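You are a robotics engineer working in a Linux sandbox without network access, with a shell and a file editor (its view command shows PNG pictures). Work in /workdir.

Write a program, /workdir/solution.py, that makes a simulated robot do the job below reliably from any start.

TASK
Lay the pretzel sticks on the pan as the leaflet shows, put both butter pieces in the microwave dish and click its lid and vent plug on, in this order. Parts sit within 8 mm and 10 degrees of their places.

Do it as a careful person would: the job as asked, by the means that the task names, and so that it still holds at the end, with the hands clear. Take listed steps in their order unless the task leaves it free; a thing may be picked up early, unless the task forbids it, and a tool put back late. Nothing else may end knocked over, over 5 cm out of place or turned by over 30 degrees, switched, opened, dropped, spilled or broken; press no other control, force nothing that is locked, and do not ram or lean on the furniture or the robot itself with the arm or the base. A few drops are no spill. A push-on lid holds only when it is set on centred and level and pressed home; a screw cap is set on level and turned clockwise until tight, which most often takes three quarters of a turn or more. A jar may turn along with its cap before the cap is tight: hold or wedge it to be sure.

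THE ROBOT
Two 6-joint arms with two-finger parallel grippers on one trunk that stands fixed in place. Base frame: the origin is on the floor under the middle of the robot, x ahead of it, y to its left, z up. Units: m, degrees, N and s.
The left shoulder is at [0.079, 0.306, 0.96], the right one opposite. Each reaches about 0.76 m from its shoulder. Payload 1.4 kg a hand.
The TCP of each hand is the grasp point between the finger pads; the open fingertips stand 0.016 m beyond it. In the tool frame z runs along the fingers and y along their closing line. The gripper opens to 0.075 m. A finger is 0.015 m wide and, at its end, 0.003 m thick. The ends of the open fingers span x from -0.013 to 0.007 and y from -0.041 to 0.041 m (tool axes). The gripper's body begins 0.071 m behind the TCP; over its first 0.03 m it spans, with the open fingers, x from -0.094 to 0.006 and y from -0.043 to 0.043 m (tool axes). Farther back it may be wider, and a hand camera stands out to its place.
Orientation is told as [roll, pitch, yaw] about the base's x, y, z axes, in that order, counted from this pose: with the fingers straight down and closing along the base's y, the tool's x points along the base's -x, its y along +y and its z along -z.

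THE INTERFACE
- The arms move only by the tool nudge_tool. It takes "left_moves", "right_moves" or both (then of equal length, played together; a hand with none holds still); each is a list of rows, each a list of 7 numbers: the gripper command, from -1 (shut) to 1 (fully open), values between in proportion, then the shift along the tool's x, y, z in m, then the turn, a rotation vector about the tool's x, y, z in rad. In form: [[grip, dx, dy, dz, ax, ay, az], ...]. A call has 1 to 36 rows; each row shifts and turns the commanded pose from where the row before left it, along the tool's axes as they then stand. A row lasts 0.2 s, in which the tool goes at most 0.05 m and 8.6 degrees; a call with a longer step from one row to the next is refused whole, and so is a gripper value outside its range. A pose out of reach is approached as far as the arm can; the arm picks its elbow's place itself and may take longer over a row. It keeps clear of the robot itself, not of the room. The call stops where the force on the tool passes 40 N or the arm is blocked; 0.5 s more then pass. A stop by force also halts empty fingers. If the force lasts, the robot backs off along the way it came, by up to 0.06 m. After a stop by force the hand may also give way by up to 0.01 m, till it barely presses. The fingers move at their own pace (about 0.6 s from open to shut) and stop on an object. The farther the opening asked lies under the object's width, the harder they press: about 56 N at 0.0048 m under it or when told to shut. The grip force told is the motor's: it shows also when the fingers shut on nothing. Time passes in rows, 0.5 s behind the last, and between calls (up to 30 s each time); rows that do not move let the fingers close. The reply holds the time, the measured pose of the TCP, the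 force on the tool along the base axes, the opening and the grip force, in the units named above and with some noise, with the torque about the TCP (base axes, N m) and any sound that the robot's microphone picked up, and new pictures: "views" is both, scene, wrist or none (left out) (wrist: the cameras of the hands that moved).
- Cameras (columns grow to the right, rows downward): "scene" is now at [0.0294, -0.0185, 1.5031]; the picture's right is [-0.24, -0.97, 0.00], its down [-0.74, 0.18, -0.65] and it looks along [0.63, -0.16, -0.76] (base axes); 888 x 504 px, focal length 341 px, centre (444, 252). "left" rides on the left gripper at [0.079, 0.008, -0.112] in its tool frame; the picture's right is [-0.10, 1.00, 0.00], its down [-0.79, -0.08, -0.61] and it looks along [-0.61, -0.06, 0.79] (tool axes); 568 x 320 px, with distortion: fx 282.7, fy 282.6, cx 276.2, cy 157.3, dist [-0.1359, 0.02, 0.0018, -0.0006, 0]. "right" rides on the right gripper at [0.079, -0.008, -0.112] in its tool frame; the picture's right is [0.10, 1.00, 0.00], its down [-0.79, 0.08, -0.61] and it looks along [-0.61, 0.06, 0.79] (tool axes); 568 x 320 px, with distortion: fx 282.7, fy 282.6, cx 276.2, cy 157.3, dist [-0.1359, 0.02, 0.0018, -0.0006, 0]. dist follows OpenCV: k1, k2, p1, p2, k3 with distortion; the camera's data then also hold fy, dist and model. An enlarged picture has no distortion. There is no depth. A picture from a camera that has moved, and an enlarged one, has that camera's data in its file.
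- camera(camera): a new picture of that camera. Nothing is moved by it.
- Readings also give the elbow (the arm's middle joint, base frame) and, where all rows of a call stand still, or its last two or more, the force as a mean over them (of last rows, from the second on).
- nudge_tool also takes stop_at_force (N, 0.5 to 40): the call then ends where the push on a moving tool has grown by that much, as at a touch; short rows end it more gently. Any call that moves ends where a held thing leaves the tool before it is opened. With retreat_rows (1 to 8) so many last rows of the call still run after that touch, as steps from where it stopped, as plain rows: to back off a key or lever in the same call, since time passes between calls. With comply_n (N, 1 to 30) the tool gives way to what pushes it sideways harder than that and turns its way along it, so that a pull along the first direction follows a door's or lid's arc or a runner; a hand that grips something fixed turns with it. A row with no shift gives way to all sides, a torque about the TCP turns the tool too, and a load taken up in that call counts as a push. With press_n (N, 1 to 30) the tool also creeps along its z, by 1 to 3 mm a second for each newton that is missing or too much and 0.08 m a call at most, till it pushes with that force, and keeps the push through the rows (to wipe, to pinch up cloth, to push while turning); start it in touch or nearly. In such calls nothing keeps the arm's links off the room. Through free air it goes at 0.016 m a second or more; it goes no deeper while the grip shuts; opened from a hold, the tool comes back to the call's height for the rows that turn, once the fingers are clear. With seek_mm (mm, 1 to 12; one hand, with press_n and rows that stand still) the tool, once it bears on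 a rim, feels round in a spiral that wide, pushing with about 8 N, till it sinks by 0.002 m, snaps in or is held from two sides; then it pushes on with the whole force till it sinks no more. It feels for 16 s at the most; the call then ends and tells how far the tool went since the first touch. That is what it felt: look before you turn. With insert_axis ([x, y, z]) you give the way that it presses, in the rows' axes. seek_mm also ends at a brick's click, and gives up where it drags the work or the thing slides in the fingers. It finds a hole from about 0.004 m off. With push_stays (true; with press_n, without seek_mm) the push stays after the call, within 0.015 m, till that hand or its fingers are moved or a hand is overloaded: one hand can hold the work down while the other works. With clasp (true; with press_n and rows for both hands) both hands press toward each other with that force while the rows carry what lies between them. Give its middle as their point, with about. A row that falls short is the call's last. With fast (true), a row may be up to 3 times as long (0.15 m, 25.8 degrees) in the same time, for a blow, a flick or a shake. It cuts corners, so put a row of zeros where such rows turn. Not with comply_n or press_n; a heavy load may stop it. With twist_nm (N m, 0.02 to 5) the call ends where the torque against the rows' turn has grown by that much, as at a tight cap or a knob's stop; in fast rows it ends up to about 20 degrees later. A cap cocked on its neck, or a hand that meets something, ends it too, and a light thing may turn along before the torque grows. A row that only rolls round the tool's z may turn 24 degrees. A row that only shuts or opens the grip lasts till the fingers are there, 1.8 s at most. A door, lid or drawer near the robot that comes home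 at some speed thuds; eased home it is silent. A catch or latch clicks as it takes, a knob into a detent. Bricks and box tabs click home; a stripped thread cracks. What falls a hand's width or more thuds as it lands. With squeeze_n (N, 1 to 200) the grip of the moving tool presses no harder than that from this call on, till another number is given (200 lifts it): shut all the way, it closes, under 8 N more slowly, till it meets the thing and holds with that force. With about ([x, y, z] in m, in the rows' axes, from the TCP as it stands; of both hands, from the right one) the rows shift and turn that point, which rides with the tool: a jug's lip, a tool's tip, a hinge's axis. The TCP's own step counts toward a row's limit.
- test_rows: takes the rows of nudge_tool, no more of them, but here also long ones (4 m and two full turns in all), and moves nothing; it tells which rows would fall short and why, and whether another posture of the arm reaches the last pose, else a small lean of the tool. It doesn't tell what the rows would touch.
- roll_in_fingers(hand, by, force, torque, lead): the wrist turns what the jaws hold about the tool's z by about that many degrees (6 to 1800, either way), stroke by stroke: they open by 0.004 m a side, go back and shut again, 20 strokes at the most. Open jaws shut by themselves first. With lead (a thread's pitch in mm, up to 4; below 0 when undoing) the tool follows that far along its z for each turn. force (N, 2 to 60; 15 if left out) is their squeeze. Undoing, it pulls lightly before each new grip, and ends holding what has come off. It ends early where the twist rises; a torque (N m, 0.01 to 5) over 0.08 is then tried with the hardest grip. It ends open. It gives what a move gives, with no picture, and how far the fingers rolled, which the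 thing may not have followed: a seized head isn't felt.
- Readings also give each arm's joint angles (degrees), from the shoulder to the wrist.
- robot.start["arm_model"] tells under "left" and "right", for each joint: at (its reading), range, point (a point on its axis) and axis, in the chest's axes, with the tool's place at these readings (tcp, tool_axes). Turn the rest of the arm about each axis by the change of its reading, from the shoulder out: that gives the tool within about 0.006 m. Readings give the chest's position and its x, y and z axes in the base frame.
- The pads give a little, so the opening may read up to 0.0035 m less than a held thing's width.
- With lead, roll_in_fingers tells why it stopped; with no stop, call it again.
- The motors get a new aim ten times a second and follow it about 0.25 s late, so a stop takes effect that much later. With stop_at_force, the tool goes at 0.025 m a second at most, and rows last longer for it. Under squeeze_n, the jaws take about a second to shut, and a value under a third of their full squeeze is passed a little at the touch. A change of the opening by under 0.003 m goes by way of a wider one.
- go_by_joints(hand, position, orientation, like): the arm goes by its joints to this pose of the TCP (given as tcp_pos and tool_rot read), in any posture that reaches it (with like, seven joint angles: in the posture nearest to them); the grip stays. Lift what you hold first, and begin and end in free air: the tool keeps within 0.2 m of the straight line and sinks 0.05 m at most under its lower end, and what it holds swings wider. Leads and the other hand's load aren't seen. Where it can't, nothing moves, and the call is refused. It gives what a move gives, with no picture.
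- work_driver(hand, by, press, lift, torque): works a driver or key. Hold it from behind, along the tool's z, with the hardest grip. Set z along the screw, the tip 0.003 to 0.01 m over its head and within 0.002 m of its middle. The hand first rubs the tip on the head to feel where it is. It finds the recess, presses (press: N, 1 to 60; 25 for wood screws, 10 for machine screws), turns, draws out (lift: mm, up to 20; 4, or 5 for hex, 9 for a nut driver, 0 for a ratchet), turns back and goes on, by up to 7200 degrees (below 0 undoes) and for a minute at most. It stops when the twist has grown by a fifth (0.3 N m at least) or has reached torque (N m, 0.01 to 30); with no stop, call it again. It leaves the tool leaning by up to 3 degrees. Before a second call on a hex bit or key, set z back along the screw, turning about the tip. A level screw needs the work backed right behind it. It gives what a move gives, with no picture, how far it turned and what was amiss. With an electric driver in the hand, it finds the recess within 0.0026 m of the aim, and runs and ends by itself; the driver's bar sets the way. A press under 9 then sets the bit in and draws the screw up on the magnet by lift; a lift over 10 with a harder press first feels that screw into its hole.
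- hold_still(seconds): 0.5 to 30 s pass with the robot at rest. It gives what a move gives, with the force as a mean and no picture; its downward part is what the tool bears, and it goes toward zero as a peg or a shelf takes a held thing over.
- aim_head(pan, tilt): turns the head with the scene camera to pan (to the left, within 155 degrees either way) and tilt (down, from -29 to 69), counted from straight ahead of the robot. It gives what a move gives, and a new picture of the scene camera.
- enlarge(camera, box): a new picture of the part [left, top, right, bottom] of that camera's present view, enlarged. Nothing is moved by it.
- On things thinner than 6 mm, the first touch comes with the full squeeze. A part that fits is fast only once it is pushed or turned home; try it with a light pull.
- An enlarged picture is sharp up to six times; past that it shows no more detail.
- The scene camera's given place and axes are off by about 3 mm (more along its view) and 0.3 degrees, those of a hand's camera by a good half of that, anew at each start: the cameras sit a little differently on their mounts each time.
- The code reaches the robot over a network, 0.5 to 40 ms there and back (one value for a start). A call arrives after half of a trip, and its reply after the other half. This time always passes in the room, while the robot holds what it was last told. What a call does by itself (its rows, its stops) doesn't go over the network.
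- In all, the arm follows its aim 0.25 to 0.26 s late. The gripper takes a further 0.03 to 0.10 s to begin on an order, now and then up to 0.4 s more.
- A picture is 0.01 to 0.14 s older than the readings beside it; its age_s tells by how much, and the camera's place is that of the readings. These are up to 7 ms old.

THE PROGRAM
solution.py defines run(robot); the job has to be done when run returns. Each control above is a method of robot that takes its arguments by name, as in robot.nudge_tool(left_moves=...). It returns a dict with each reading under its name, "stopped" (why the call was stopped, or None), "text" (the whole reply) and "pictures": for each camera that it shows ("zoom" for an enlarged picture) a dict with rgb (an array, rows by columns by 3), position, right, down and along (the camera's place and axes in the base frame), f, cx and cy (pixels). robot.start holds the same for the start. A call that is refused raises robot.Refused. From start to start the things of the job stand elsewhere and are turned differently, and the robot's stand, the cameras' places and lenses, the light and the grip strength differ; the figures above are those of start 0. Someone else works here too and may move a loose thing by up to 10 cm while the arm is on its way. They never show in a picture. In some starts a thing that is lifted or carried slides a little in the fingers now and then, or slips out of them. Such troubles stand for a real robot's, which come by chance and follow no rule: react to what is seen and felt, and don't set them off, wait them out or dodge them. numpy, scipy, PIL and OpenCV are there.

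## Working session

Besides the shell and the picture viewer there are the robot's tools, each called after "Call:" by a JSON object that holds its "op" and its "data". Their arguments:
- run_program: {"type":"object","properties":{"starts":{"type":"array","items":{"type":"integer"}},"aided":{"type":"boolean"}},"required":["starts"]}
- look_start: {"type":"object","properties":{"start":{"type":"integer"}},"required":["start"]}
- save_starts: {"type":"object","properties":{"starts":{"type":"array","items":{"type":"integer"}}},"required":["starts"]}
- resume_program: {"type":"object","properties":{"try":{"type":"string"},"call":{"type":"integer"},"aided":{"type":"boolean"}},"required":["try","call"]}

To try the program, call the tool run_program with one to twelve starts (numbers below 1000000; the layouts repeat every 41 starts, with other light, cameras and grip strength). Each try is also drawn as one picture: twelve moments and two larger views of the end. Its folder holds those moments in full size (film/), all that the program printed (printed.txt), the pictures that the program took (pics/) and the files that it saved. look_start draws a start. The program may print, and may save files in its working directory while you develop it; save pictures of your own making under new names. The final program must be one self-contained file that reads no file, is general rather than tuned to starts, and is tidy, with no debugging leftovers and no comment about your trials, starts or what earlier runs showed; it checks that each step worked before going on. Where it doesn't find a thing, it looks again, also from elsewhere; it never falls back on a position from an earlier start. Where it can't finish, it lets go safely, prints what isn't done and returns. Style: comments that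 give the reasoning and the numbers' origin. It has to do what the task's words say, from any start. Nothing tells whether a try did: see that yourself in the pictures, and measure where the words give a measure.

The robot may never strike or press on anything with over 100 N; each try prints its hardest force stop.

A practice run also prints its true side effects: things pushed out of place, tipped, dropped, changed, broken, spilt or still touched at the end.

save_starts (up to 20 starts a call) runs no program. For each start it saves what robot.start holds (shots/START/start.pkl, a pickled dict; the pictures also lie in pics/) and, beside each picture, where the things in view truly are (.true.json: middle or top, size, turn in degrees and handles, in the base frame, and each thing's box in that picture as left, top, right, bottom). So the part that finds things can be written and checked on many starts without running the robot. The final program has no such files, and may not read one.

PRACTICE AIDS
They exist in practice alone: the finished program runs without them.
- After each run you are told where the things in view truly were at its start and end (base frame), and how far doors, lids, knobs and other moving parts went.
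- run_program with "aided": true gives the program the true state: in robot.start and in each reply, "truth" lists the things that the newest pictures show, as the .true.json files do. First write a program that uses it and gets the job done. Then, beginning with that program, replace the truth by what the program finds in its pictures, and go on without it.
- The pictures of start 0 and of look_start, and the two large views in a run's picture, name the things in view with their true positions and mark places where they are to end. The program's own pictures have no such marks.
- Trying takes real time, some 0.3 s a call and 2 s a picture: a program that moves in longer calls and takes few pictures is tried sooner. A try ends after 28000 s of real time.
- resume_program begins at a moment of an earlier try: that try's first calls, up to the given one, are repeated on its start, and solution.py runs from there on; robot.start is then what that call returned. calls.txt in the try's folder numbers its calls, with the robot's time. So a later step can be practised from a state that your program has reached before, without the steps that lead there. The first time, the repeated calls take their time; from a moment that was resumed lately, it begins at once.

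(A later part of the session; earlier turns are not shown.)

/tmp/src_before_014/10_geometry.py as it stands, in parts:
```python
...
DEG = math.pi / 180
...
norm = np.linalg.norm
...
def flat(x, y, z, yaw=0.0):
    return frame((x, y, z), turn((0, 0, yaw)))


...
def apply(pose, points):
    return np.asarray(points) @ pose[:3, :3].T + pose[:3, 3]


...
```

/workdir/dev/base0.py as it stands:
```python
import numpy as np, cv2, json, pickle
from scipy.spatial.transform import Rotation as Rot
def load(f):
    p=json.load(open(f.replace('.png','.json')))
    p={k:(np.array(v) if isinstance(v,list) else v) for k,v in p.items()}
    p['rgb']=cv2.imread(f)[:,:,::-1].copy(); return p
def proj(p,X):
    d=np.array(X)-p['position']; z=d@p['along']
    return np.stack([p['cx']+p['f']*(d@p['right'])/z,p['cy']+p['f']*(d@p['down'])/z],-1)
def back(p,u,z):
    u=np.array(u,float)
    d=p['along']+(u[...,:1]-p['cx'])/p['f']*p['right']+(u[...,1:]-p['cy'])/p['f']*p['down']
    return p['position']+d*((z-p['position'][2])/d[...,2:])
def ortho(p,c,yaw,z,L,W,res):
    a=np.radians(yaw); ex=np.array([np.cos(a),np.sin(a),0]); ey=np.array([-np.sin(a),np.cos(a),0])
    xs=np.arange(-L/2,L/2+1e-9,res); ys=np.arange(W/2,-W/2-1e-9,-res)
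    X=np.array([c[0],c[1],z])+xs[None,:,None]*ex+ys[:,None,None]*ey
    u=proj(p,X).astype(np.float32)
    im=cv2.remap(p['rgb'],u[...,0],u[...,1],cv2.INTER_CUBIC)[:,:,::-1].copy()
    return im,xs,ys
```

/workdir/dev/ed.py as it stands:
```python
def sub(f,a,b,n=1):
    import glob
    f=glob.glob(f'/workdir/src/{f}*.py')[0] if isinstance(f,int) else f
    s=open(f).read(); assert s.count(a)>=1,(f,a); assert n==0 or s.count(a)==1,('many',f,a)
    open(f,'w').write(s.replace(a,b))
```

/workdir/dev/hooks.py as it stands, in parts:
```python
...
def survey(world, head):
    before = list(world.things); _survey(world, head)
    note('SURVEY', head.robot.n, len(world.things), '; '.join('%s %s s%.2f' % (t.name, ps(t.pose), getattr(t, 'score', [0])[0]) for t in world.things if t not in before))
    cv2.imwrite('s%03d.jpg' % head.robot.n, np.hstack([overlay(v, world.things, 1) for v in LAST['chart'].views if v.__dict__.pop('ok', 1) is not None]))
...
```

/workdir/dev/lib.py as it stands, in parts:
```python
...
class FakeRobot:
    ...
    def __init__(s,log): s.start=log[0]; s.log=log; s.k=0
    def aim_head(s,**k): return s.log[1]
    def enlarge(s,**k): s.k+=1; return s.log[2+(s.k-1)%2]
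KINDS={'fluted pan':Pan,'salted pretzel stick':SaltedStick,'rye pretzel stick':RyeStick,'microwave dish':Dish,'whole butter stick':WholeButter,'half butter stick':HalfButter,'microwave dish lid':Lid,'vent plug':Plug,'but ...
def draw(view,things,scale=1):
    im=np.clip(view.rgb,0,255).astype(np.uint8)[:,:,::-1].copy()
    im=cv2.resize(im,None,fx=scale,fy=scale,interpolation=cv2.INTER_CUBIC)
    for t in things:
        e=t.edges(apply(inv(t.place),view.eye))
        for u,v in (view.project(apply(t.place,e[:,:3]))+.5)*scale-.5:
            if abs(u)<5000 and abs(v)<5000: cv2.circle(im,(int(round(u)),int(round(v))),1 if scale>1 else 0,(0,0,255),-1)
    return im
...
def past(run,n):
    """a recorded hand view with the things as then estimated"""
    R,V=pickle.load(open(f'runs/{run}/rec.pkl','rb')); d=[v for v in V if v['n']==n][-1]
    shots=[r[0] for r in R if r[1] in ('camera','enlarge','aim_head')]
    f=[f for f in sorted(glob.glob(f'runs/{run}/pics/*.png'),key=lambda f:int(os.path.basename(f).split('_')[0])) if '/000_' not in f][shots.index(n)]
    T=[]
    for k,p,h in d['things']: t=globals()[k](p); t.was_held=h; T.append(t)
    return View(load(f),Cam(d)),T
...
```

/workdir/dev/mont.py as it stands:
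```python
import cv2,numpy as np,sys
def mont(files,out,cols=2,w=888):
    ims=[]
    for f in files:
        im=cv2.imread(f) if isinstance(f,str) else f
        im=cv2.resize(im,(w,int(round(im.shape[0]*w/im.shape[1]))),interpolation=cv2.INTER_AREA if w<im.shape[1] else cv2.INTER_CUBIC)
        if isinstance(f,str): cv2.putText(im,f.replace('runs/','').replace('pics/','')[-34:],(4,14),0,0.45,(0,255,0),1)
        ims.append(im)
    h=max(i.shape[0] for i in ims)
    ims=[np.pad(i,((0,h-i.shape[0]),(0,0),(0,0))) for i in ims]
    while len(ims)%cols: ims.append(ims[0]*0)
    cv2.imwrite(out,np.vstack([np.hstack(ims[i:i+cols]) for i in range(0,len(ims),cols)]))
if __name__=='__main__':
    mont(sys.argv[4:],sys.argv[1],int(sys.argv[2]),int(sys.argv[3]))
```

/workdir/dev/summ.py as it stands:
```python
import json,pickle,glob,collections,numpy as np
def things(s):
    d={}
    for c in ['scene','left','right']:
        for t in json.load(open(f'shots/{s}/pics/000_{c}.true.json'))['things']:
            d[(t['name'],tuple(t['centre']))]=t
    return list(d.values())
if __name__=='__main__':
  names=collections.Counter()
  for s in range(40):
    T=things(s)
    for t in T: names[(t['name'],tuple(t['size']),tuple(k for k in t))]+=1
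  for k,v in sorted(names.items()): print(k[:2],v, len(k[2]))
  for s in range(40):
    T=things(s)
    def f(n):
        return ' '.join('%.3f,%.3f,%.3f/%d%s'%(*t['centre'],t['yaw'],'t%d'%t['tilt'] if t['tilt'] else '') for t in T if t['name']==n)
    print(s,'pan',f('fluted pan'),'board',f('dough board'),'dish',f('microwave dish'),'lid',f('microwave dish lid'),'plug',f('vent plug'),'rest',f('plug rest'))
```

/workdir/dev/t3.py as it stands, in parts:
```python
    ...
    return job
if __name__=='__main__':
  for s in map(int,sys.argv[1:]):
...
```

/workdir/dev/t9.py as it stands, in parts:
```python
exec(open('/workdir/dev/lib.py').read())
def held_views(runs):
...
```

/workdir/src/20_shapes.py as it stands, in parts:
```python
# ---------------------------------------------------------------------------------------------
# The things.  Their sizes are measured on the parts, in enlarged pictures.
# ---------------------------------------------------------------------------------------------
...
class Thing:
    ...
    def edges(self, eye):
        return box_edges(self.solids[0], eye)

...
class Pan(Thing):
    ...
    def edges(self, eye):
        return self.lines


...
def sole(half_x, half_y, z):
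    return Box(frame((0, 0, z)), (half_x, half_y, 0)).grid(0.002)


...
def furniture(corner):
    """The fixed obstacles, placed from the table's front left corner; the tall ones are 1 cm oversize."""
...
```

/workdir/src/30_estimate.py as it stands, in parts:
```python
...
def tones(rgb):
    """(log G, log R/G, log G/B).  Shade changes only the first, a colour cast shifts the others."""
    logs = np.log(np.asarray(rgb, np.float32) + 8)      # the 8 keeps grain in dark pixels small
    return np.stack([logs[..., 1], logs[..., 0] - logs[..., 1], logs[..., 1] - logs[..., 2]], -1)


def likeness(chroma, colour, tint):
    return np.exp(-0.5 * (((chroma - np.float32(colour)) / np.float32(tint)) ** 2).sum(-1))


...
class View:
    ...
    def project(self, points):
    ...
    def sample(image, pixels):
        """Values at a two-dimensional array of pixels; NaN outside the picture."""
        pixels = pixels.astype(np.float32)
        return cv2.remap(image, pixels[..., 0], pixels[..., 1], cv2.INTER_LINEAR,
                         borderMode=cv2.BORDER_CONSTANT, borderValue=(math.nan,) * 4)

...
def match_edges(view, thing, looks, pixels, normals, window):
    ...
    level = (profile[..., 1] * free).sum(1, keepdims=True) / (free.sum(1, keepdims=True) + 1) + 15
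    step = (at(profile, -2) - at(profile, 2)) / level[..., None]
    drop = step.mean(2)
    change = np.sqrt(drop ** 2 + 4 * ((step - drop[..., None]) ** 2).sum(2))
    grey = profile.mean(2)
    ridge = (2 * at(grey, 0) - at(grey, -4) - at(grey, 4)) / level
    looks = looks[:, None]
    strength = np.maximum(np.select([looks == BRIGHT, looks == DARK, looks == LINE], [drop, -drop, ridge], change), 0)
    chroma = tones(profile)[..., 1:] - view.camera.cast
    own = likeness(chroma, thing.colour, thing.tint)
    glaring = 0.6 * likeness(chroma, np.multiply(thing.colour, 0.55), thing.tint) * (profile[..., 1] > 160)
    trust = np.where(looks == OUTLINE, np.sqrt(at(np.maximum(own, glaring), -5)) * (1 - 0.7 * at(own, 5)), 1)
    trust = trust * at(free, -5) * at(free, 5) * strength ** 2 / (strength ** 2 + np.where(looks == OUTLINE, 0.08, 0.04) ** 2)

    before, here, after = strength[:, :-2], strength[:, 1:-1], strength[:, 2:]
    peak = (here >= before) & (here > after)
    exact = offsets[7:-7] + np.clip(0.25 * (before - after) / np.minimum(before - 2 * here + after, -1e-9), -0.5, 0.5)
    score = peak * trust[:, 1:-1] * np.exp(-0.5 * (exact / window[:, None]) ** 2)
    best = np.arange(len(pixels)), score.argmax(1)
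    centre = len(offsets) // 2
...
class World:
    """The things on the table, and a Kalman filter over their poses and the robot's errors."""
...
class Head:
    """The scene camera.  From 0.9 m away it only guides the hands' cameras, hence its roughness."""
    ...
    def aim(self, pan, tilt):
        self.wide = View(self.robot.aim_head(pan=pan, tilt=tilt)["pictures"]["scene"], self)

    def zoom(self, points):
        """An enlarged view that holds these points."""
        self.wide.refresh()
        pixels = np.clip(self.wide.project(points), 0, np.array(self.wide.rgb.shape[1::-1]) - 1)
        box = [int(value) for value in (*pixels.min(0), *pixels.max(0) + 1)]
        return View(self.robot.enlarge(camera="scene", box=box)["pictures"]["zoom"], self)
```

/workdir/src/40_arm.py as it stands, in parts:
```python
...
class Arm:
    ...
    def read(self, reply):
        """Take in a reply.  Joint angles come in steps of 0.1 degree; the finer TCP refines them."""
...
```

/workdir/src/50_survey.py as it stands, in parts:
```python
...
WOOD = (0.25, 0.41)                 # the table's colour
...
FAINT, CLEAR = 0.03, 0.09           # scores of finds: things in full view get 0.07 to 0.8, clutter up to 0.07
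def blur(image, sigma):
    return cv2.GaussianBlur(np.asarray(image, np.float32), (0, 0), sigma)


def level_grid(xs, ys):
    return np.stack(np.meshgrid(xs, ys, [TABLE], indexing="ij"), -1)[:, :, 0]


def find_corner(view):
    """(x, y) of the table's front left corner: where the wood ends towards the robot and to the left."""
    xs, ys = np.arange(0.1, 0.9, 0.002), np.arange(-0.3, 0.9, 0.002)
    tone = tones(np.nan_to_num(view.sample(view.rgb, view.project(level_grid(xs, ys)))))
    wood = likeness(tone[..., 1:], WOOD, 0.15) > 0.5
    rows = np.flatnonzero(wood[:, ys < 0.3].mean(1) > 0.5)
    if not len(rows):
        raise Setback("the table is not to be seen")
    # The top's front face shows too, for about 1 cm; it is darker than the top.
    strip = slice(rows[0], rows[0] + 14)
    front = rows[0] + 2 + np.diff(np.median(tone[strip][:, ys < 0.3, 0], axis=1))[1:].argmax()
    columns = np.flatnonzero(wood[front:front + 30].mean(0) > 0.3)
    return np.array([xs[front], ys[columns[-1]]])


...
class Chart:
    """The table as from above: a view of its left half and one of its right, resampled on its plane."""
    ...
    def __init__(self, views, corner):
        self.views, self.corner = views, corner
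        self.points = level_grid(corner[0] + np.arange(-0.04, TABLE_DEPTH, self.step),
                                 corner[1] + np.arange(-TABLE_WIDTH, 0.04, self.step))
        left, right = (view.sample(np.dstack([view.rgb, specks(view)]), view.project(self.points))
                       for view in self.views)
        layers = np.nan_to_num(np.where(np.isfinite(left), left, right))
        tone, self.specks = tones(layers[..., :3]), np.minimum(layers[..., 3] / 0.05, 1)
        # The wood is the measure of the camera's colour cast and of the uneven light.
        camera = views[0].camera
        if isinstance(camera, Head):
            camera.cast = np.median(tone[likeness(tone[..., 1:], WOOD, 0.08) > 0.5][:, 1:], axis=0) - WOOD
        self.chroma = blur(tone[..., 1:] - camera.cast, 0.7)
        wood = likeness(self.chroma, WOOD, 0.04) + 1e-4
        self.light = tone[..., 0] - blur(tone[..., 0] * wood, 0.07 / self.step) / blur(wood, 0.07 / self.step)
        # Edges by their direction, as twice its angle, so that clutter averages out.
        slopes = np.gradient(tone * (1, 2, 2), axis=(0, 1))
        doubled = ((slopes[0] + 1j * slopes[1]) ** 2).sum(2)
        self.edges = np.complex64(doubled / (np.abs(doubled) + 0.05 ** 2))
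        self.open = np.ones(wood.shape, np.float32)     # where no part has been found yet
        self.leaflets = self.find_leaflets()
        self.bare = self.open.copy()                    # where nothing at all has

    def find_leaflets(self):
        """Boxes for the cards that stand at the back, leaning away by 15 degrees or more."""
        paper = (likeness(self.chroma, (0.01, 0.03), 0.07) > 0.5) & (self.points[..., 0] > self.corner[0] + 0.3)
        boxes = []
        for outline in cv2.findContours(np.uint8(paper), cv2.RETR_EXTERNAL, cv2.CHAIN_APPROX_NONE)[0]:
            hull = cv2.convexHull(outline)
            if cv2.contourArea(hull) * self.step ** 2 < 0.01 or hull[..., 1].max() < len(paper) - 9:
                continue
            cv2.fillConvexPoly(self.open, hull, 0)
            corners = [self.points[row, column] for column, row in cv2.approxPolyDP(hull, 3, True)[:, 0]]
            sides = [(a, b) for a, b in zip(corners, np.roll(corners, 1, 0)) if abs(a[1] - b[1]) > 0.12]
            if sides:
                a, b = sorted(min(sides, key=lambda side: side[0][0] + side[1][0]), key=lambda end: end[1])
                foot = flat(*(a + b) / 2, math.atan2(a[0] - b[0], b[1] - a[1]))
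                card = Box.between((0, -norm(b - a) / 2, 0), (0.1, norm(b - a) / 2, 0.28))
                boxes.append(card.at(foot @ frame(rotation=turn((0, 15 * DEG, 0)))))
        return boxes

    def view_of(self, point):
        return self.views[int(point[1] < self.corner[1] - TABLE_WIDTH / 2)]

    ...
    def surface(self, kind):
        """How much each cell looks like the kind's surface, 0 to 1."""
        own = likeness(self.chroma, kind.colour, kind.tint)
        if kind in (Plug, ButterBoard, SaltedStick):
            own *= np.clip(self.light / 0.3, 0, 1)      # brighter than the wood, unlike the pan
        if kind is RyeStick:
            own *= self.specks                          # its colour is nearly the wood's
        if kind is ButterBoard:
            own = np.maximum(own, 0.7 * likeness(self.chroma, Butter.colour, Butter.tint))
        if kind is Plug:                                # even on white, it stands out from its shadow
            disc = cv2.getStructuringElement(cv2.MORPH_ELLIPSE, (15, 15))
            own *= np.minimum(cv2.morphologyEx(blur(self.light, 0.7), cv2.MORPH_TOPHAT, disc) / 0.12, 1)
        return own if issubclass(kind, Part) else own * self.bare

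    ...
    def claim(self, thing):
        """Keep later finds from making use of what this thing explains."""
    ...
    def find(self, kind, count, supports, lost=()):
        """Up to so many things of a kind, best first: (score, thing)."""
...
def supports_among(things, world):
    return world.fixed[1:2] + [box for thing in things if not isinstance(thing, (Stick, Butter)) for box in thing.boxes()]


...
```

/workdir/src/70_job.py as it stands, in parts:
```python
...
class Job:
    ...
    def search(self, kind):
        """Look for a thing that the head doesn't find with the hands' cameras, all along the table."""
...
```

```bash
cd /workdir && cat > dev/t2.py <<'P'
"""offline check of the finder on recorded surveys: t2.py [-a] run..."""
exec(open('/workdir/dev/lib.py').read())
def surveys(run):
    if os.path.exists(f'{run}/survey.pkl'):
        log=pickle.load(open(f'{run}/survey.pkl','rb')); yield 0,lambda:log,[t for r in log[1:] for t in r['truth']]; return
    if not os.path.exists(f'{run}/rec.pkl'): return
    R,V=pickle.load(open(f'{run}/rec.pkl','rb'))
    shots=[r for r in R if r[1] in ('camera','enlarge','aim_head')]
    files=[f for f in sorted(glob.glob(f'{run}/pics/*.png'),key=lambda f:int(os.path.basename(f).split('_')[0])) if '/000_' not in f]
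    if len(files)!=len(shots): return
    head=[f for f,r in zip(files,shots) if r[1]=='aim_head'][0]
    Z=[(f,r) for f,r in zip(files,shots) if r[1]=='enlarge' and r[2]['camera']=='scene']
    for a,b in zip(Z[::2],Z[1::2]):
        yield b[1][0],(lambda a=a,b=b:[None,{'pictures':{'scene':load(head)}}]+[{'pictures':{'zoom':load(x[0])}} for x in (a,b)]),a[1][3].get('truth',[])+b[1][3].get('truth',[])
def chart_of(log):
    w=World(); h=Head(FakeRobot(log),w); h.aim(0,58); w.corner=find_corner(h.wide)
    ch=Chart([h.zoom(np.zeros((1,3))+.5) for _ in range(2)],w.corner); w.fixed=furniture(w.corner)+ch.leaflets
    return w,h,ch
def check(log,T,kinds=None):
    w,h,ch=chart_of(log); T=list({(t['name'],tuple(t['centre'])):t for t in T}.values()); found=[]; out=[]
    for kind in w.kinds:
        keep=ch.open.copy(),ch.bare.copy(),ch.edges.copy(); sup=supports_among(found,w)
        new=ch.find(kind,kind.count+1,sup); tr=[x for x in T if KINDS.get(x['name']) is kind]
        ch.open,ch.bare,ch.edges=keep
        good=[];bad=[]
        for i,(s,t) in enumerate(new):
            m=[x for x in tr if norm((x['centre']-t.centre)[:2])<.022]
            if m: tr.remove(m[0]); good.append(s)
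            else: bad.append(s)
            if i<kind.count: found.append(t); ch.claim(t)
        if issubclass(kind,Part) or tr:
            lo=0 if tr else min(good,default=1); hi=max(bad,default=0)
            out.append((kind.__name__,lo,hi))
    return out,ch,found
if __name__=='__main__':
  every='-a' in sys.argv
  for run in [a for a in sys.argv[1:] if a!='-a']:
    for n,log,T in surveys(run):
        out,ch,found=check(log(),T)
        print(run[5:],n,' '.join('%s %.0f/%.0f%s'%(k[:2],lo*100,hi*100,'!!' if lo<1.5*hi or lo<CLEAR else '') for k,lo,hi in out),flush=True)
        if not every: break
P
ls -d runs/009* runs/01[0-5]* | awk -F_start '!s[$2]++' > /tmp/set.txt; wc -l /tmp/set.txt; cat /tmp/set.txt | xargs -P2 -n14 python3 dev/t2.py 2>&1 | sort
```

```text
27 /tmp/set.txt
                   ~~~~~~~^^^^^
         ~~~~~~~~~~~~~~~~~~~~~~~~~~~~~~~~~~~~~~~~~~~~~~~~~~~^^^
    for n,log,T in surveys(run):
    head=[f for f,r in zip(files,shots) if r[1]=='aim_head'][0]
  File "/workdir/dev/t2.py", line 11, in surveys
  File "/workdir/dev/t2.py", line 38, in <module>
009_start0 0 Li 54/0 Wh 36/13 Ha 40/0 Sa 32/7 Ry 15/0 Pl 66/16
009_start11 0 Li 57/0 Wh 32/5 Ha 27/0 Sa 22/4 Ry 15/0 Pl 53/5
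009_start14 0 Li 69/0 Wh 42/12 Ha 60/0 Sa 17/5 Ry 9/0 Pl 50/8
009_start17 0 Li 46/0 Wh 44/10 Ha 42/0 Sa 29/6 Ry 13/0 Pl 72/0
009_start25 0 Li 73/0 Wh 50/5 Ha 59/0 Sa 26/6 Ry 11/0 Pl 39/5
009_start28 0 Li 53/0 Wh 57/5 Ha 43/0 Sa 21/9 Ry 6/0!! Pl 68/12
009_start30 0 Li 72/0 Wh 34/4 Ha 26/0 Sa 30/0 Ry 15/0 Pl 59/17
009_start32 0 Li 59/0 Wh 39/9 Ha 55/0 Sa 17/0 Ry 11/0 Pl 14/13!!
009_start34 0 Li 49/0 Wh 44/8 Ha 38/0 Sa 14/4 Ry 9/0 Pl 33/10
009_start5 0 Li 64/0 Wh 51/12 Ha 55/3 Sa 15/7 Ry 14/4 Pl 60/8
011_start1 5 Li 82/0 Wh 46/0 Ha 45/0 Sa 29/7 Ry 15/0 Pl 67/11
011_start2 5 Li 42/0 Wh 62/3 Ha 48/0 Sa 18/0 Ry 10/0 Pl 64/15
011_start3 5 Li 59/0 Wh 44/7 Ha 51/0 Sa 27/8 Ry 15/0 Pl 72/0
011_start4 5 Li 64/0 Wh 37/0 Ha 46/0 Sa 19/7 Ry 12/0 Pl 67/0
011_start6 5 Li 51/0 Wh 53/12 Ha 56/0 Sa 24/5 Ry 9/0!! Pl 73/6
IndexError: list index out of range
Traceback (most recent call last):
```

```bash
cd /workdir && ls -d runs/009* runs/01[1-5]* | awk -F_start '!s[$2]++' > /tmp/set.txt; tail -12 /tmp/set.txt | xargs -P2 -n1 python3 dev/t2.py 2>&1 | grep _start | sort; python3 dev/t2.py runs/015_start{44,69}
```

```text
013_start44 5 Li 69/0 Wh 37/6 Ha 48/0 Sa 27/6 Ry 14/0 Pl 72/7
013_start45 5 Li 63/0 Wh 31/0 Ha 35/0 Sa 15/5 Ry 15/0 Pl 28/7
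013_start55 5 Li 67/0 Wh 45/7 Ha 41/0 Sa 24/7 Ry 8/0!! Pl 65/15
013_start66 5 Li 76/0 Wh 52/9 Ha 51/0 Sa 25/7 Ry 12/0 Pl 39/4
013_start71 5 Li 67/0 Wh 63/7 Ha 47/0 Sa 24/5 Ry 13/0 Pl 68/0
013_start73 5 Li 64/0 Wh 45/9 Ha 40/0 Sa 19/0 Ry 8/0!! Pl 14/11!!
014_start10 5 Li 69/0 Wh 40/0 Ha 43/0 Sa 12/4 Ry 12/0 Pl 41/14
014_start12 5 Li 59/0 Wh 0/9!! Ha 0/7!! Sa 21/0 Ry 16/0 Pl 30/9
014_start8 5 Li 67/0 Wh 0/7!! Ha 0/0!! Sa 30/6 Ry 10/0 Pl 67/10
014_start9 5 Li 76/0 Wh 43/0 Ha 36/0 Sa 16/7 Ry 17/0 Pl 69/0
015_start69 5 Li 51/0 Wh 45/0 Ha 21/0 Sa 7/8!! Ry 6/0!! Pl 66/8
015_start44 5 Li 69/0 Wh 37/6 Ha 48/0 Sa 27/6 Ry 14/0 Pl 72/0
015_start69 5 Li 51/0 Wh 45/0 Ha 21/0 Sa 7/8!! Ry 6/0!! Pl 66/8
```

```bash
cd /workdir && cat > /tmp/q.py <<'P'
__name__='x'
exec(open('/workdir/dev/t2.py').read())
ims=[]
for run in ('014_start12','014_start8','015_start69'):
    n,log,T=next(surveys('runs/'+run)); out,ch,found=check(log(),T)
    print(run,[(t['name'][:7],t['centre'],t['tilt']) for t in T if 'butter st' in t['name']][:2],[(t.name[:5],t.centre) for t in found if isinstance(t,Butter)],ch.views[0].camera.cast)
    ims.append(draw(ch.views[run<'015'],found))
    if run=='015_start69':
        v=ch.views[0]
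        for t in T[:12]:
            if 'salted' in t['name'] or 'dough' in t['name']:
                P=apply(flat(*t['centre'],t['yaw']*DEG),sole(.05,.004,.008)); rgb=v.sample(v.rgb,v.project(P)[None])[0]
                print(t['name'],t['centre'],np.median(rgb,0),np.median(tones(rgb)[:,1:],0)-v.camera.cast)
        s=ch.surface(SaltedStick)[::-1,::-1]; ims.append(cv2.cvtColor(np.uint8(s*255),cv2.COLOR_GRAY2BGR))
mont(ims,'/tmp/m.png',2,800)
P
python3 /tmp/q.py
```

```text
014_start12 [('whole b', [0.456, -0.459, 0.747], 0), ('half bu', [0.45, -0.337, 0.747], 0)] [('whole', array([ 0.435, -0.443,  0.747])), ('half ', array([ 0.43 , -0.325,  0.747]))] [-0.012  0.029]
014_start8 [('whole b', [0.25, -0.523, 0.746], 8), ('half bu', [0.29, -0.378, 0.747], 0)] [('whole', array([ 0.291, -0.395,  0.747]))] [-0.024  0.021]
015_start69 [('whole b', [0.374, -0.287, 0.747], 0), ('half bu', [0.398, -0.165, 0.747], 0)] [('whole', array([ 0.373, -0.289,  0.747])), ('half ', array([ 0.397, -0.166,  0.747]))] [0.009 0.047]
salted pretzel stick [0.44, 0.549, 0.751] [252.174 227.836 179.966] [0.088 0.179]
salted pretzel stick [0.615, 0.503, 0.737] [254.697 254.591 213.351] [-0.009  0.124]
salted pretzel stick [0.376, 0.365, 0.737] [249.386 225.929 179.572] [0.088 0.174]
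salted pretzel stick [0.381, 0.152, 0.737] [248.997 224.707 177.595] [0.093 0.181]
```

View /tmp/m.png

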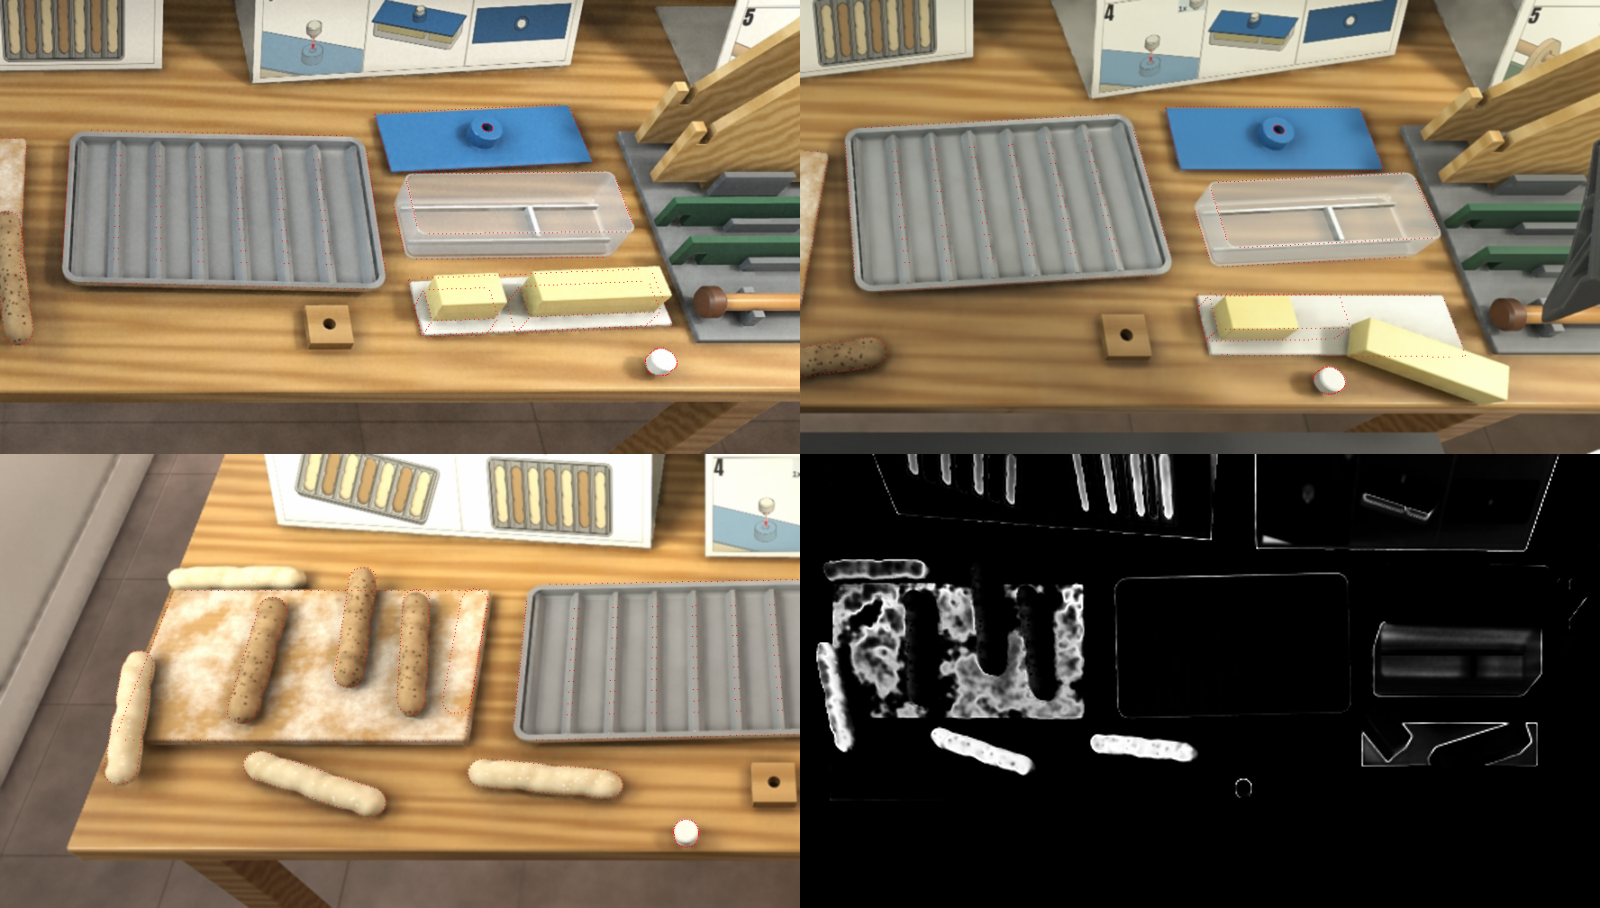

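```bash
cd /workdir && cat > /tmp/q.py <<'P'
__name__='x'
exec(open('/workdir/dev/t2.py').read())
np.set_printoptions(precision=0)
for run in open('/tmp/set.txt').read().split():
    try: n,log,T=next(surveys(run))
    except Exception: continue
    w,h,ch=chart_of(log()); s=run[5:].ljust(12)+' cast %3.0f %3.0f'%tuple(h.cast*100)
    for nm,z in (('whole butter stick',.016),('salted pretzel stick',.01),('rye pretzel stick',.01),('microwave dish lid',-.002),('fluted pan',0)):
        t=[t for t in T if t['name']==nm][0]; v=ch.view_of(t['centre'])
        P=apply(flat(*t['centre'],t['yaw']*DEG),sole(.045,.003,z)); rgb=v.sample(v.rgb,v.project(P)[None])[0]
        s+=' | %s G%3.0f %3.0f %3.0f'%(nm[:2],np.median(rgb[:,1]),*(np.median(tones(rgb)[:,1:],0)-h.cast)*100)
    print(s)
P
python3 /tmp/q.py
```

```text
009_start0   cast  -2  -5 | wh G162   7  34 | sa G142   7  18 | ry G 91  18  28 | mi G 74 -59 -39 | fl G 92  -2  -1
009_start11  cast  -3  -4 | wh G210   7  35 | sa G172   8  16 | ry G121  18  27 | mi G113 -60 -39 | fl G133  -2  -3
009_start14  cast  -6   0 | wh G216   8  33 | sa G162  10  20 | ry G132  17  27 | mi G105 -56 -37 | fl G134  -2  -2
009_start17  cast  -5   2 | wh G184   8  35 | sa G184   7  17 | ry G118  18  29 | mi G 94 -56 -38 | fl G112  -1  -1
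009_start25  cast  -0   3 | wh G200  10  38 | sa G190  11  19 | ry G140  18  31 | mi G117 -54 -35 | fl G143   1   1
009_start28  cast   1   1 | wh G222   9  38 | sa G224   9  19 | ry G149  19  30 | mi G 96 -55 -37 | fl G159   1   0
009_start30  cast  -1   3 | wh G239   6  33 | sa G203   9  16 | ry G140  19  29 | mi G108 -57 -37 | fl G133   1  -1
009_start32  cast  -1   2 | wh G143   9  37 | sa G138   8  17 | ry G 94  18  28 | mi G 72 -58 -39 | fl G100  -2  -2
009_start34  cast  -2   2 | wh G192   8  35 | sa G190   8  15 | ry G135  17  26 | mi G 91 -61 -41 | fl G135  -1  -4
009_start5   cast  -4  -1 | wh G198   9  37 | sa G201   7  16 | ry G123  18  28 | mi G 96 -57 -37 | fl G135  -2  -2
011_start1   cast  -1  -1 | wh G212   7  36 | sa G169   7  16 | ry G113  18  27 | mi G104 -57 -37 | fl G115  -1  -2
011_start2   cast  -2  -1 | wh G198   9  39 | sa G233   6  16 | ry G147  17  28 | mi G100 -57 -37 | fl G137  -1  -0
011_start3   cast  -3  -2 | wh G168   8  37 | sa G137   9  22 | ry G 90  20  31 | mi G 87 -57 -37 | fl G112  -1   1
011_start4   cast  -5  -3 | wh G181   8  36 | sa G185   7  17 | ry G123  17  29 | mi G 92 -55 -37 | fl G118  -2  -1
011_start6   cast  -1  -1 | wh G183   9  39 | sa G205   7  17 | ry G134  17  29 | mi G 82 -56 -37 | fl G124  -1  -1
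013_start44  cast  -6   1 | wh G234   8  34 | sa G219   7  16 | ry G153  17  29 | mi G123 -57 -36 | fl G159  -0  -0
013_start45  cast  -4   5 | wh G189   8  34 | sa G126  11  19 | ry G 89  21  28 | mi G 98 -61 -40 | fl G113  -2  -5
013_start55  cast   0   1 | wh G172   8  36 | sa G149   7  17 | ry G100  20  31 | mi G 84 -55 -35 | fl G107  -1   1
013_start66  cast   1  -2 | wh G185   8  38 | sa G170   7  15 | ry G125  17  28 | mi G101 -60 -36 | fl G127  -1  -1
013_start71  cast  -2   2 | wh G186   9  39 | sa G158   8  15 | ry G114  18  28 | mi G 99 -60 -37 | fl G120  -1  -0
013_start73  cast   0   5 | wh G177  10  38 | sa G186   9  17 | ry G130  18  29 | mi G 82 -58 -38 | fl G120   1  -1
014_start10  cast  -1   1 | wh G171   8  36 | sa G159   7  14 | ry G119  18  25 | mi G114 -64 -41 | fl G124  -3  -5
014_start12  cast  -1   3 | wh G254   1  26 | sa G205   8  15 | ry G147  18  27 | mi G136 -58 -36 | fl G146   0  -2
014_start8   cast  -2   2 | wh G254   3  22 | sa G211   9  19 | ry G143  19  32 | mi G128 -53 -31 | fl G154   1   2
014_start9   cast  -3  -4 | wh G232   8  37 | sa G235   7  16 | ry G148  19  28 | mi G120 -57 -38 | fl G158  -1  -1
015_start69  cast   1   5 | wh G239   5  39 | sa G234   7  18 | ry G183  18  29 | mi G135 -56 -34 | fl G164   1   0
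```

```bash
cd /workdir && cat dev/ed.py && grep -n 'likeness\|\.chroma' src/*.py | cut -c1-160 && python3 - <<'P'
exec(open('dev/ed.py').read())
sub(30,'''def likeness(chroma, colour, tint):
    return np.exp(-0.5 * (((chroma - np.float32(colour)) / np.float32(tint)) ** 2).sum(-1))
''','''def likeness(rgb, colour, tint):
    """How near the pixels are to a colour (the last two of the tones), 0 to 1.

    An overexposed channel may truly be as bright as the others ask.  That counts the less, the
    more it takes, and less again for pure white, which could be anything.
    """
    levels = np.log(rgb + 8) - np.float32([colour[0], 0, -colour[1]])
    lift = (levels.max(-1, keepdims=True) - levels) * np.clip((rgb - 240) / 10, 0, 1)
    plain, lifted = (np.exp(-0.5 * (np.diff(values) ** 2).sum(-1) / tint ** 2) for values in (levels, levels + lift))
    return np.maximum(plain, lifted * np.exp(-0.5 * (lift.max(-1) / 0.3) ** 2) * np.clip((255 - rgb.min(-1)) / 30, 0.5, 1))
''')
sub(30,'''    chroma = tones(profile)[..., 1:] - view.camera.cast
    own = likeness(chroma, thing.colour, thing.tint)
    glaring = 0.6 * likeness(chroma, np.multiply(thing.colour, 0.55), thing.tint) * (profile[..., 1] > 160)
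''','''    own, pale = (likeness(profile, np.multiply(thing.colour, share) + view.camera.cast, thing.tint) for share in (1, 0.55))
    glaring = 0.6 * pale * (profile[..., 1] > 160)
''')
sub(50,'''    tone = tones(np.nan_to_num(view.sample(view.rgb, view.project(level_grid(xs, ys)))))
    wood = likeness(tone[..., 1:], WOOD, 0.15) > 0.5
''','''    rgb = np.nan_to_num(view.sample(view.rgb, view.project(level_grid(xs, ys))))
    wood = likeness(rgb, WOOD, 0.15) > 0.5
''')
sub(50,'np.median(tone[strip][:, ys < 0.3, 0], axis=1)','np.median(tones(rgb[strip])[:, ys < 0.3, 0], axis=1)')
sub(50,'''        tone, self.specks = tones(layers[..., :3]), np.minimum(layers[..., 3] / 0.05, 1)
''','''        tone, self.rgb, self.specks = tones(layers[..., :3]), blur(layers[..., :3], 0.7), np.minimum(layers[..., 3] / 0.05, 1)
''')
sub(50,'''np.median(tone[likeness(tone[..., 1:], WOOD, 0.08) > 0.5][:, 1:], axis=0) - WOOD
        self.chroma = blur(tone[..., 1:] - camera.cast, 0.7)
        wood = likeness(self.chroma, WOOD, 0.04) + 1e-4
''','''np.median(tone[likeness(self.rgb, WOOD, 0.08) > 0.5][:, 1:], axis=0) - WOOD
        wood = self.like(WOOD, 0.04) + 1e-4
''')
sub(50,'''    def find_leaflets(self):''','''    def like(self, colour, tint):
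        return likeness(self.rgb, self.views[0].camera.cast + colour, tint)

    def find_leaflets(self):''')
s=open('src/50_survey.py').read().replace('likeness(self.chroma, ','self.like('); open('src/50_survey.py','w').write(s)
P
cat /tmp/set.txt | xargs -P2 -n1 python3 dev/t2.py 2>&1 | grep '_start\|Error' | sort
```

```text
def sub(f,a,b,n=1):
    import glob
    f=glob.glob(f'/workdir/src/{f}*.py')[0] if isinstance(f,int) else f
    s=open(f).read(); assert s.count(a)>=1,(f,a); assert n==0 or s.count(a)==1,('many',f,a)
    open(f,'w').write(s.replace(a,b))
src/30_estimate.py:11:def likeness(chroma, colour, tint):
src/30_estimate.py:88:    own = likeness(chroma, thing.colour, thing.tint)
src/30_estimate.py:89:    glaring = 0.6 * likeness(chroma, np.multiply(thing.colour, 0.55), thing.tint) * (profile[..., 1] > 160)
src/50_survey.py:22:    wood = likeness(tone[..., 1:], WOOD, 0.15) > 0.5
src/50_survey.py:54:            camera.cast = np.median(tone[likeness(tone[..., 1:], WOOD, 0.08) > 0.5][:, 1:], axis=0) - WOOD
src/50_survey.py:55:        self.chroma = blur(tone[..., 1:] - camera.cast, 0.7)
src/50_survey.py:56:        wood = likeness(self.chroma, WOOD, 0.04) + 1e-4
src/50_survey.py:68:        paper = (likeness(self.chroma, (0.01, 0.03), 0.07) > 0.5) & (self.points[..., 0] > self.corner[0] + 0.3)
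src/50_survey.py:93:        own = likeness(self.chroma, kind.colour, kind.tint)
src/50_survey.py:99:            own = np.maximum(own, 0.7 * likeness(self.chroma, Butter.colour, Butter.tint))
009_start0 0 Li 54/0 Wh 36/13 Ha 40/0 Sa 32/7 Ry 15/0 Pl 66/16
009_start11 0 Li 57/0 Wh 32/5 Ha 27/0 Sa 21/4 Ry 15/0 Pl 53/11
009_start14 0 Li 69/0 Wh 42/12 Ha 60/0 Sa 17/5 Ry 9/0!! Pl 50/8
009_start17 0 Li 46/0 Wh 44/9 Ha 41/0 Sa 29/6 Ry 13/0 Pl 72/0
009_start25 0 Li 73/0 Wh 50/9 Ha 60/0 Sa 26/6 Ry 11/0 Pl 41/5
009_start28 0 Li 53/0 Wh 57/5 Ha 47/0 Sa 28/9 Ry 7/0!! Pl 69/13
009_start30 0 Li 72/0 Wh 43/5 Ha 33/0 Sa 30/0 Ry 15/0 Pl 59/17
009_start32 0 Li 59/0 Wh 39/9 Ha 55/0 Sa 16/0 Ry 11/0 Pl 14/12!!
009_start34 0 Li 49/0 Wh 44/8 Ha 37/0 Sa 13/4 Ry 9/0 Pl 32/10
009_start5 0 Li 64/0 Wh 51/12 Ha 55/3 Sa 15/7 Ry 14/4 Pl 60/8
011_start1 5 Li 83/0 Wh 46/0 Ha 45/0 Sa 29/6 Ry 14/0 Pl 66/11
011_start2 5 Li 41/0 Wh 62/3 Ha 48/0 Sa 18/0 Ry 11/0 Pl 64/13
011_start3 5 Li 60/0 Wh 44/7 Ha 51/0 Sa 27/8 Ry 16/0 Pl 74/0
011_start4 5 Li 64/0 Wh 37/3 Ha 46/0 Sa 19/7 Ry 12/0 Pl 67/0
011_start6 5 Li 51/0 Wh 53/12 Ha 56/0 Sa 24/5 Ry 9/0!! Pl 73/6
013_start44 5 Li 69/0 Wh 37/6 Ha 47/0 Sa 27/6 Ry 14/0 Pl 74/0
013_start45 5 Li 63/0 Wh 30/0 Ha 34/0 Sa 15/5 Ry 15/0 Pl 26/7
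013_start55 5 Li 67/0 Wh 45/7 Ha 42/0 Sa 24/7 Ry 9/0!! Pl 67/14
013_start66 5 Li 76/0 Wh 52/9 Ha 51/0 Sa 25/7 Ry 12/0 Pl 40/4
013_start71 5 Li 67/0 Wh 63/7 Ha 46/0 Sa 24/5 Ry 13/0 Pl 68/0
013_start73 5 Li 64/0 Wh 44/9 Ha 40/0 Sa 18/0 Ry 9/0!! Pl 14/11!!
014_start10 5 Li 69/0 Wh 40/0 Ha 42/0 Sa 12/4 Ry 12/0 Pl 40/14
014_start12 5 Li 59/0 Wh 36/5 Ha 34/0 Sa 21/0 Ry 16/0 Pl 28/9
014_start8 5 Li 67/0 Wh 33/7 Ha 40/0 Sa 30/6 Ry 11/0 Pl 67/10
014_start9 5 Li 77/0 Wh 43/12 Ha 52/0 Sa 20/7 Ry 17/0 Pl 70/0
015_start69 5 Li 51/0 Wh 54/6 Ha 47/4 Sa 23/10 Ry 6/0!! Pl 66/8
IndexError: list index out of range
```

```bash
cd /workdir && python3 - <<'P'
exec(open('dev/ed.py').read())
sub(50,'''            own *= self.specks                          # its colour is nearly the wood's
''','''            own *= 1.5 * self.specks                    # its colour is nearly the wood's
        if kind is SaltedStick:                         # even but for the salt, unlike the flour on the board
            own = cv2.morphologyEx(cv2.medianBlur(own, 3), cv2.MORPH_OPEN, disc(7))
''')
sub(50,'''            disc = cv2.getStructuringElement(cv2.MORPH_ELLIPSE, (15, 15))
            own *= np.minimum(cv2.morphologyEx(blur(self.light, 0.7), cv2.MORPH_TOPHAT, disc) / 0.12, 1)''','''            own *= np.minimum(cv2.morphologyEx(blur(self.light, 0.7), cv2.MORPH_TOPHAT, disc(15)) / 0.12, 1)''')
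sub(50,'''def level_grid(''','''def disc(size):
    return cv2.getStructuringElement(cv2.MORPH_ELLIPSE, (size, size))


def level_grid(''')
P
cat /tmp/set.txt | xargs -P2 -n1 python3 dev/t2.py 2>&1 | grep '_start\|Error' | sort | awk '{printf "%s %s %s %s %s; ", $1,$9,$10,$11,$12}'
```

```text
009_start0 Sa 30/5 Ry 27/0; 009_start11 Sa 18/0 Ry 28/0; 009_start14 Sa 13/4 Ry 16/0; 009_start17 Sa 26/4 Ry 25/0; 009_start25 Sa 25/5 Ry 21/0; 009_start28 Sa 26/7 Ry 12/0; 009_start30 Sa 27/0 Ry 28/0; 009_start32 Sa 13/0 Ry 20/0; 009_start34 Sa 8/0!! Ry 17/0; 009_start5 Sa 13/5 Ry 25/7; 011_start1 Sa 27/5 Ry 26/0; 011_start2 Sa 16/0 Ry 19/0; 011_start3 Sa 26/6 Ry 28/0; 011_start4 Sa 17/6 Ry 21/0; 011_start6 Sa 21/0 Ry 16/0; 013_start44 Sa 25/4 Ry 26/0; 013_start45 Sa 11/4 Ry 27/0; 013_start55 Sa 22/5 Ry 16/0; 013_start66 Sa 21/5 Ry 22/0; 013_start71 Sa 21/0 Ry 24/0; 013_start73 Sa 16/0 Ry 16/0; 014_start10 Sa 9/0 Ry 22/0; 014_start12 Sa 19/0 Ry 29/0; 014_start8 Sa 29/5 Ry 20/0; 014_start9 Sa 19/4 Ry 30/0; 015_start69 Sa 21/8 Ry 10/0; IndexError:    ; 
```

```bash
cd /workdir && python3 - <<'P'
exec(open('dev/ed.py').read())
sub(50,'''        if kind is SaltedStick:                         # even but for the salt, unlike the flour on the board
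            own = cv2.morphologyEx(cv2.medianBlur(own, 3), cv2.MORPH_OPEN, disc(7))
''','')
sub(50,'''            own *= np.minimum(cv2.morphologyEx(blur(self.light, 0.7), cv2.MORPH_TOPHAT, disc(15)) / 0.12, 1)''','''            disc = cv2.getStructuringElement(cv2.MORPH_ELLIPSE, (15, 15))
            own *= np.minimum(cv2.morphologyEx(blur(self.light, 0.7), cv2.MORPH_TOPHAT, disc) / 0.12, 1)''')
sub(50,'''def disc(size):
    return cv2.getStructuringElement(cv2.MORPH_ELLIPSE, (size, size))


''','')
P
cat > dev/press.py <<'P'
import re,sys
for run in sys.argv[1:]:
    try: L=open(f'{run}/log.txt').read().split('\n')
    except OSError: continue
    out=''
    for i,l in enumerate(L):
        if l.startswith('LEAVE'): cur=l.split()[2]
        first=i+1<len(L) and "'push': 5}" in ' '.join(x for x in L[i+1:i+3] if ' miss ' in x or '!!' not in x).split('}')[0]+'}' and ' miss ' in l and ("'push': 5}" in L[i+1] or '!!' in L[i+1])
        snapped=i and 'snap' in L[i-1] and ' miss ' in l
        if first or 'push' in l or snapped:
            m=re.search(r'miss \[([^]]*)\] F \[([^]]*)\]',l)
            if m:
                a=m[1].split(); f=m[2].split()
                out+=('\n  %s @%s (%s %s)'%(cur,l.split()[1],a[0],a[1]) if 'push' not in l else '')+' %s/%.0f'%(a[2],float(f[2]))+('*' if snapped else '')
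        if 'pop' in l: out+=' POP'
    if out: print(run[5:],out)
P
python3 dev/press.py runs/0*
```

```text
Traceback (most recent call last):
  File "/workdir/dev/press.py", line 14, in <module>
    out+=('\n  %s @%s (%s %s)'%(cur,l.split()[1],a[0],a[1]) if 'push' not in l else '')+' %s/%.0f'%(a[2],float(f[2]))+('*' if snapped else '')
                                ^^^
NameError: name 'cur' is not defined. Did you mean: 'chr'?
```

```bash
cd /workdir && sed -i "s/    out=''/    out=cur=''/" dev/press.py && python3 dev/press.py runs/0*
```

```text
012_start6  0.3/6 -0.2/9 -1.8/11 -3.4/14 -7.2/22
   @157 (-0.3 -0.4) 2./2* 0.7/7 -0.4/9 -1./11 -2./17 -5.4/22*
015_start45 
  lid @316 (0.7 -0.2) 4.8/5 2.7/10 0.6/16 -0.5/19 -2.7/23 -4.4/24 -8.1/29 -9.8/29* POP
015_start66 
  lid @289 (0.1 0.5) 2./3 0.7/9 -0.4/13 -1.5/18 -3.3/20 -6.2/22*
```

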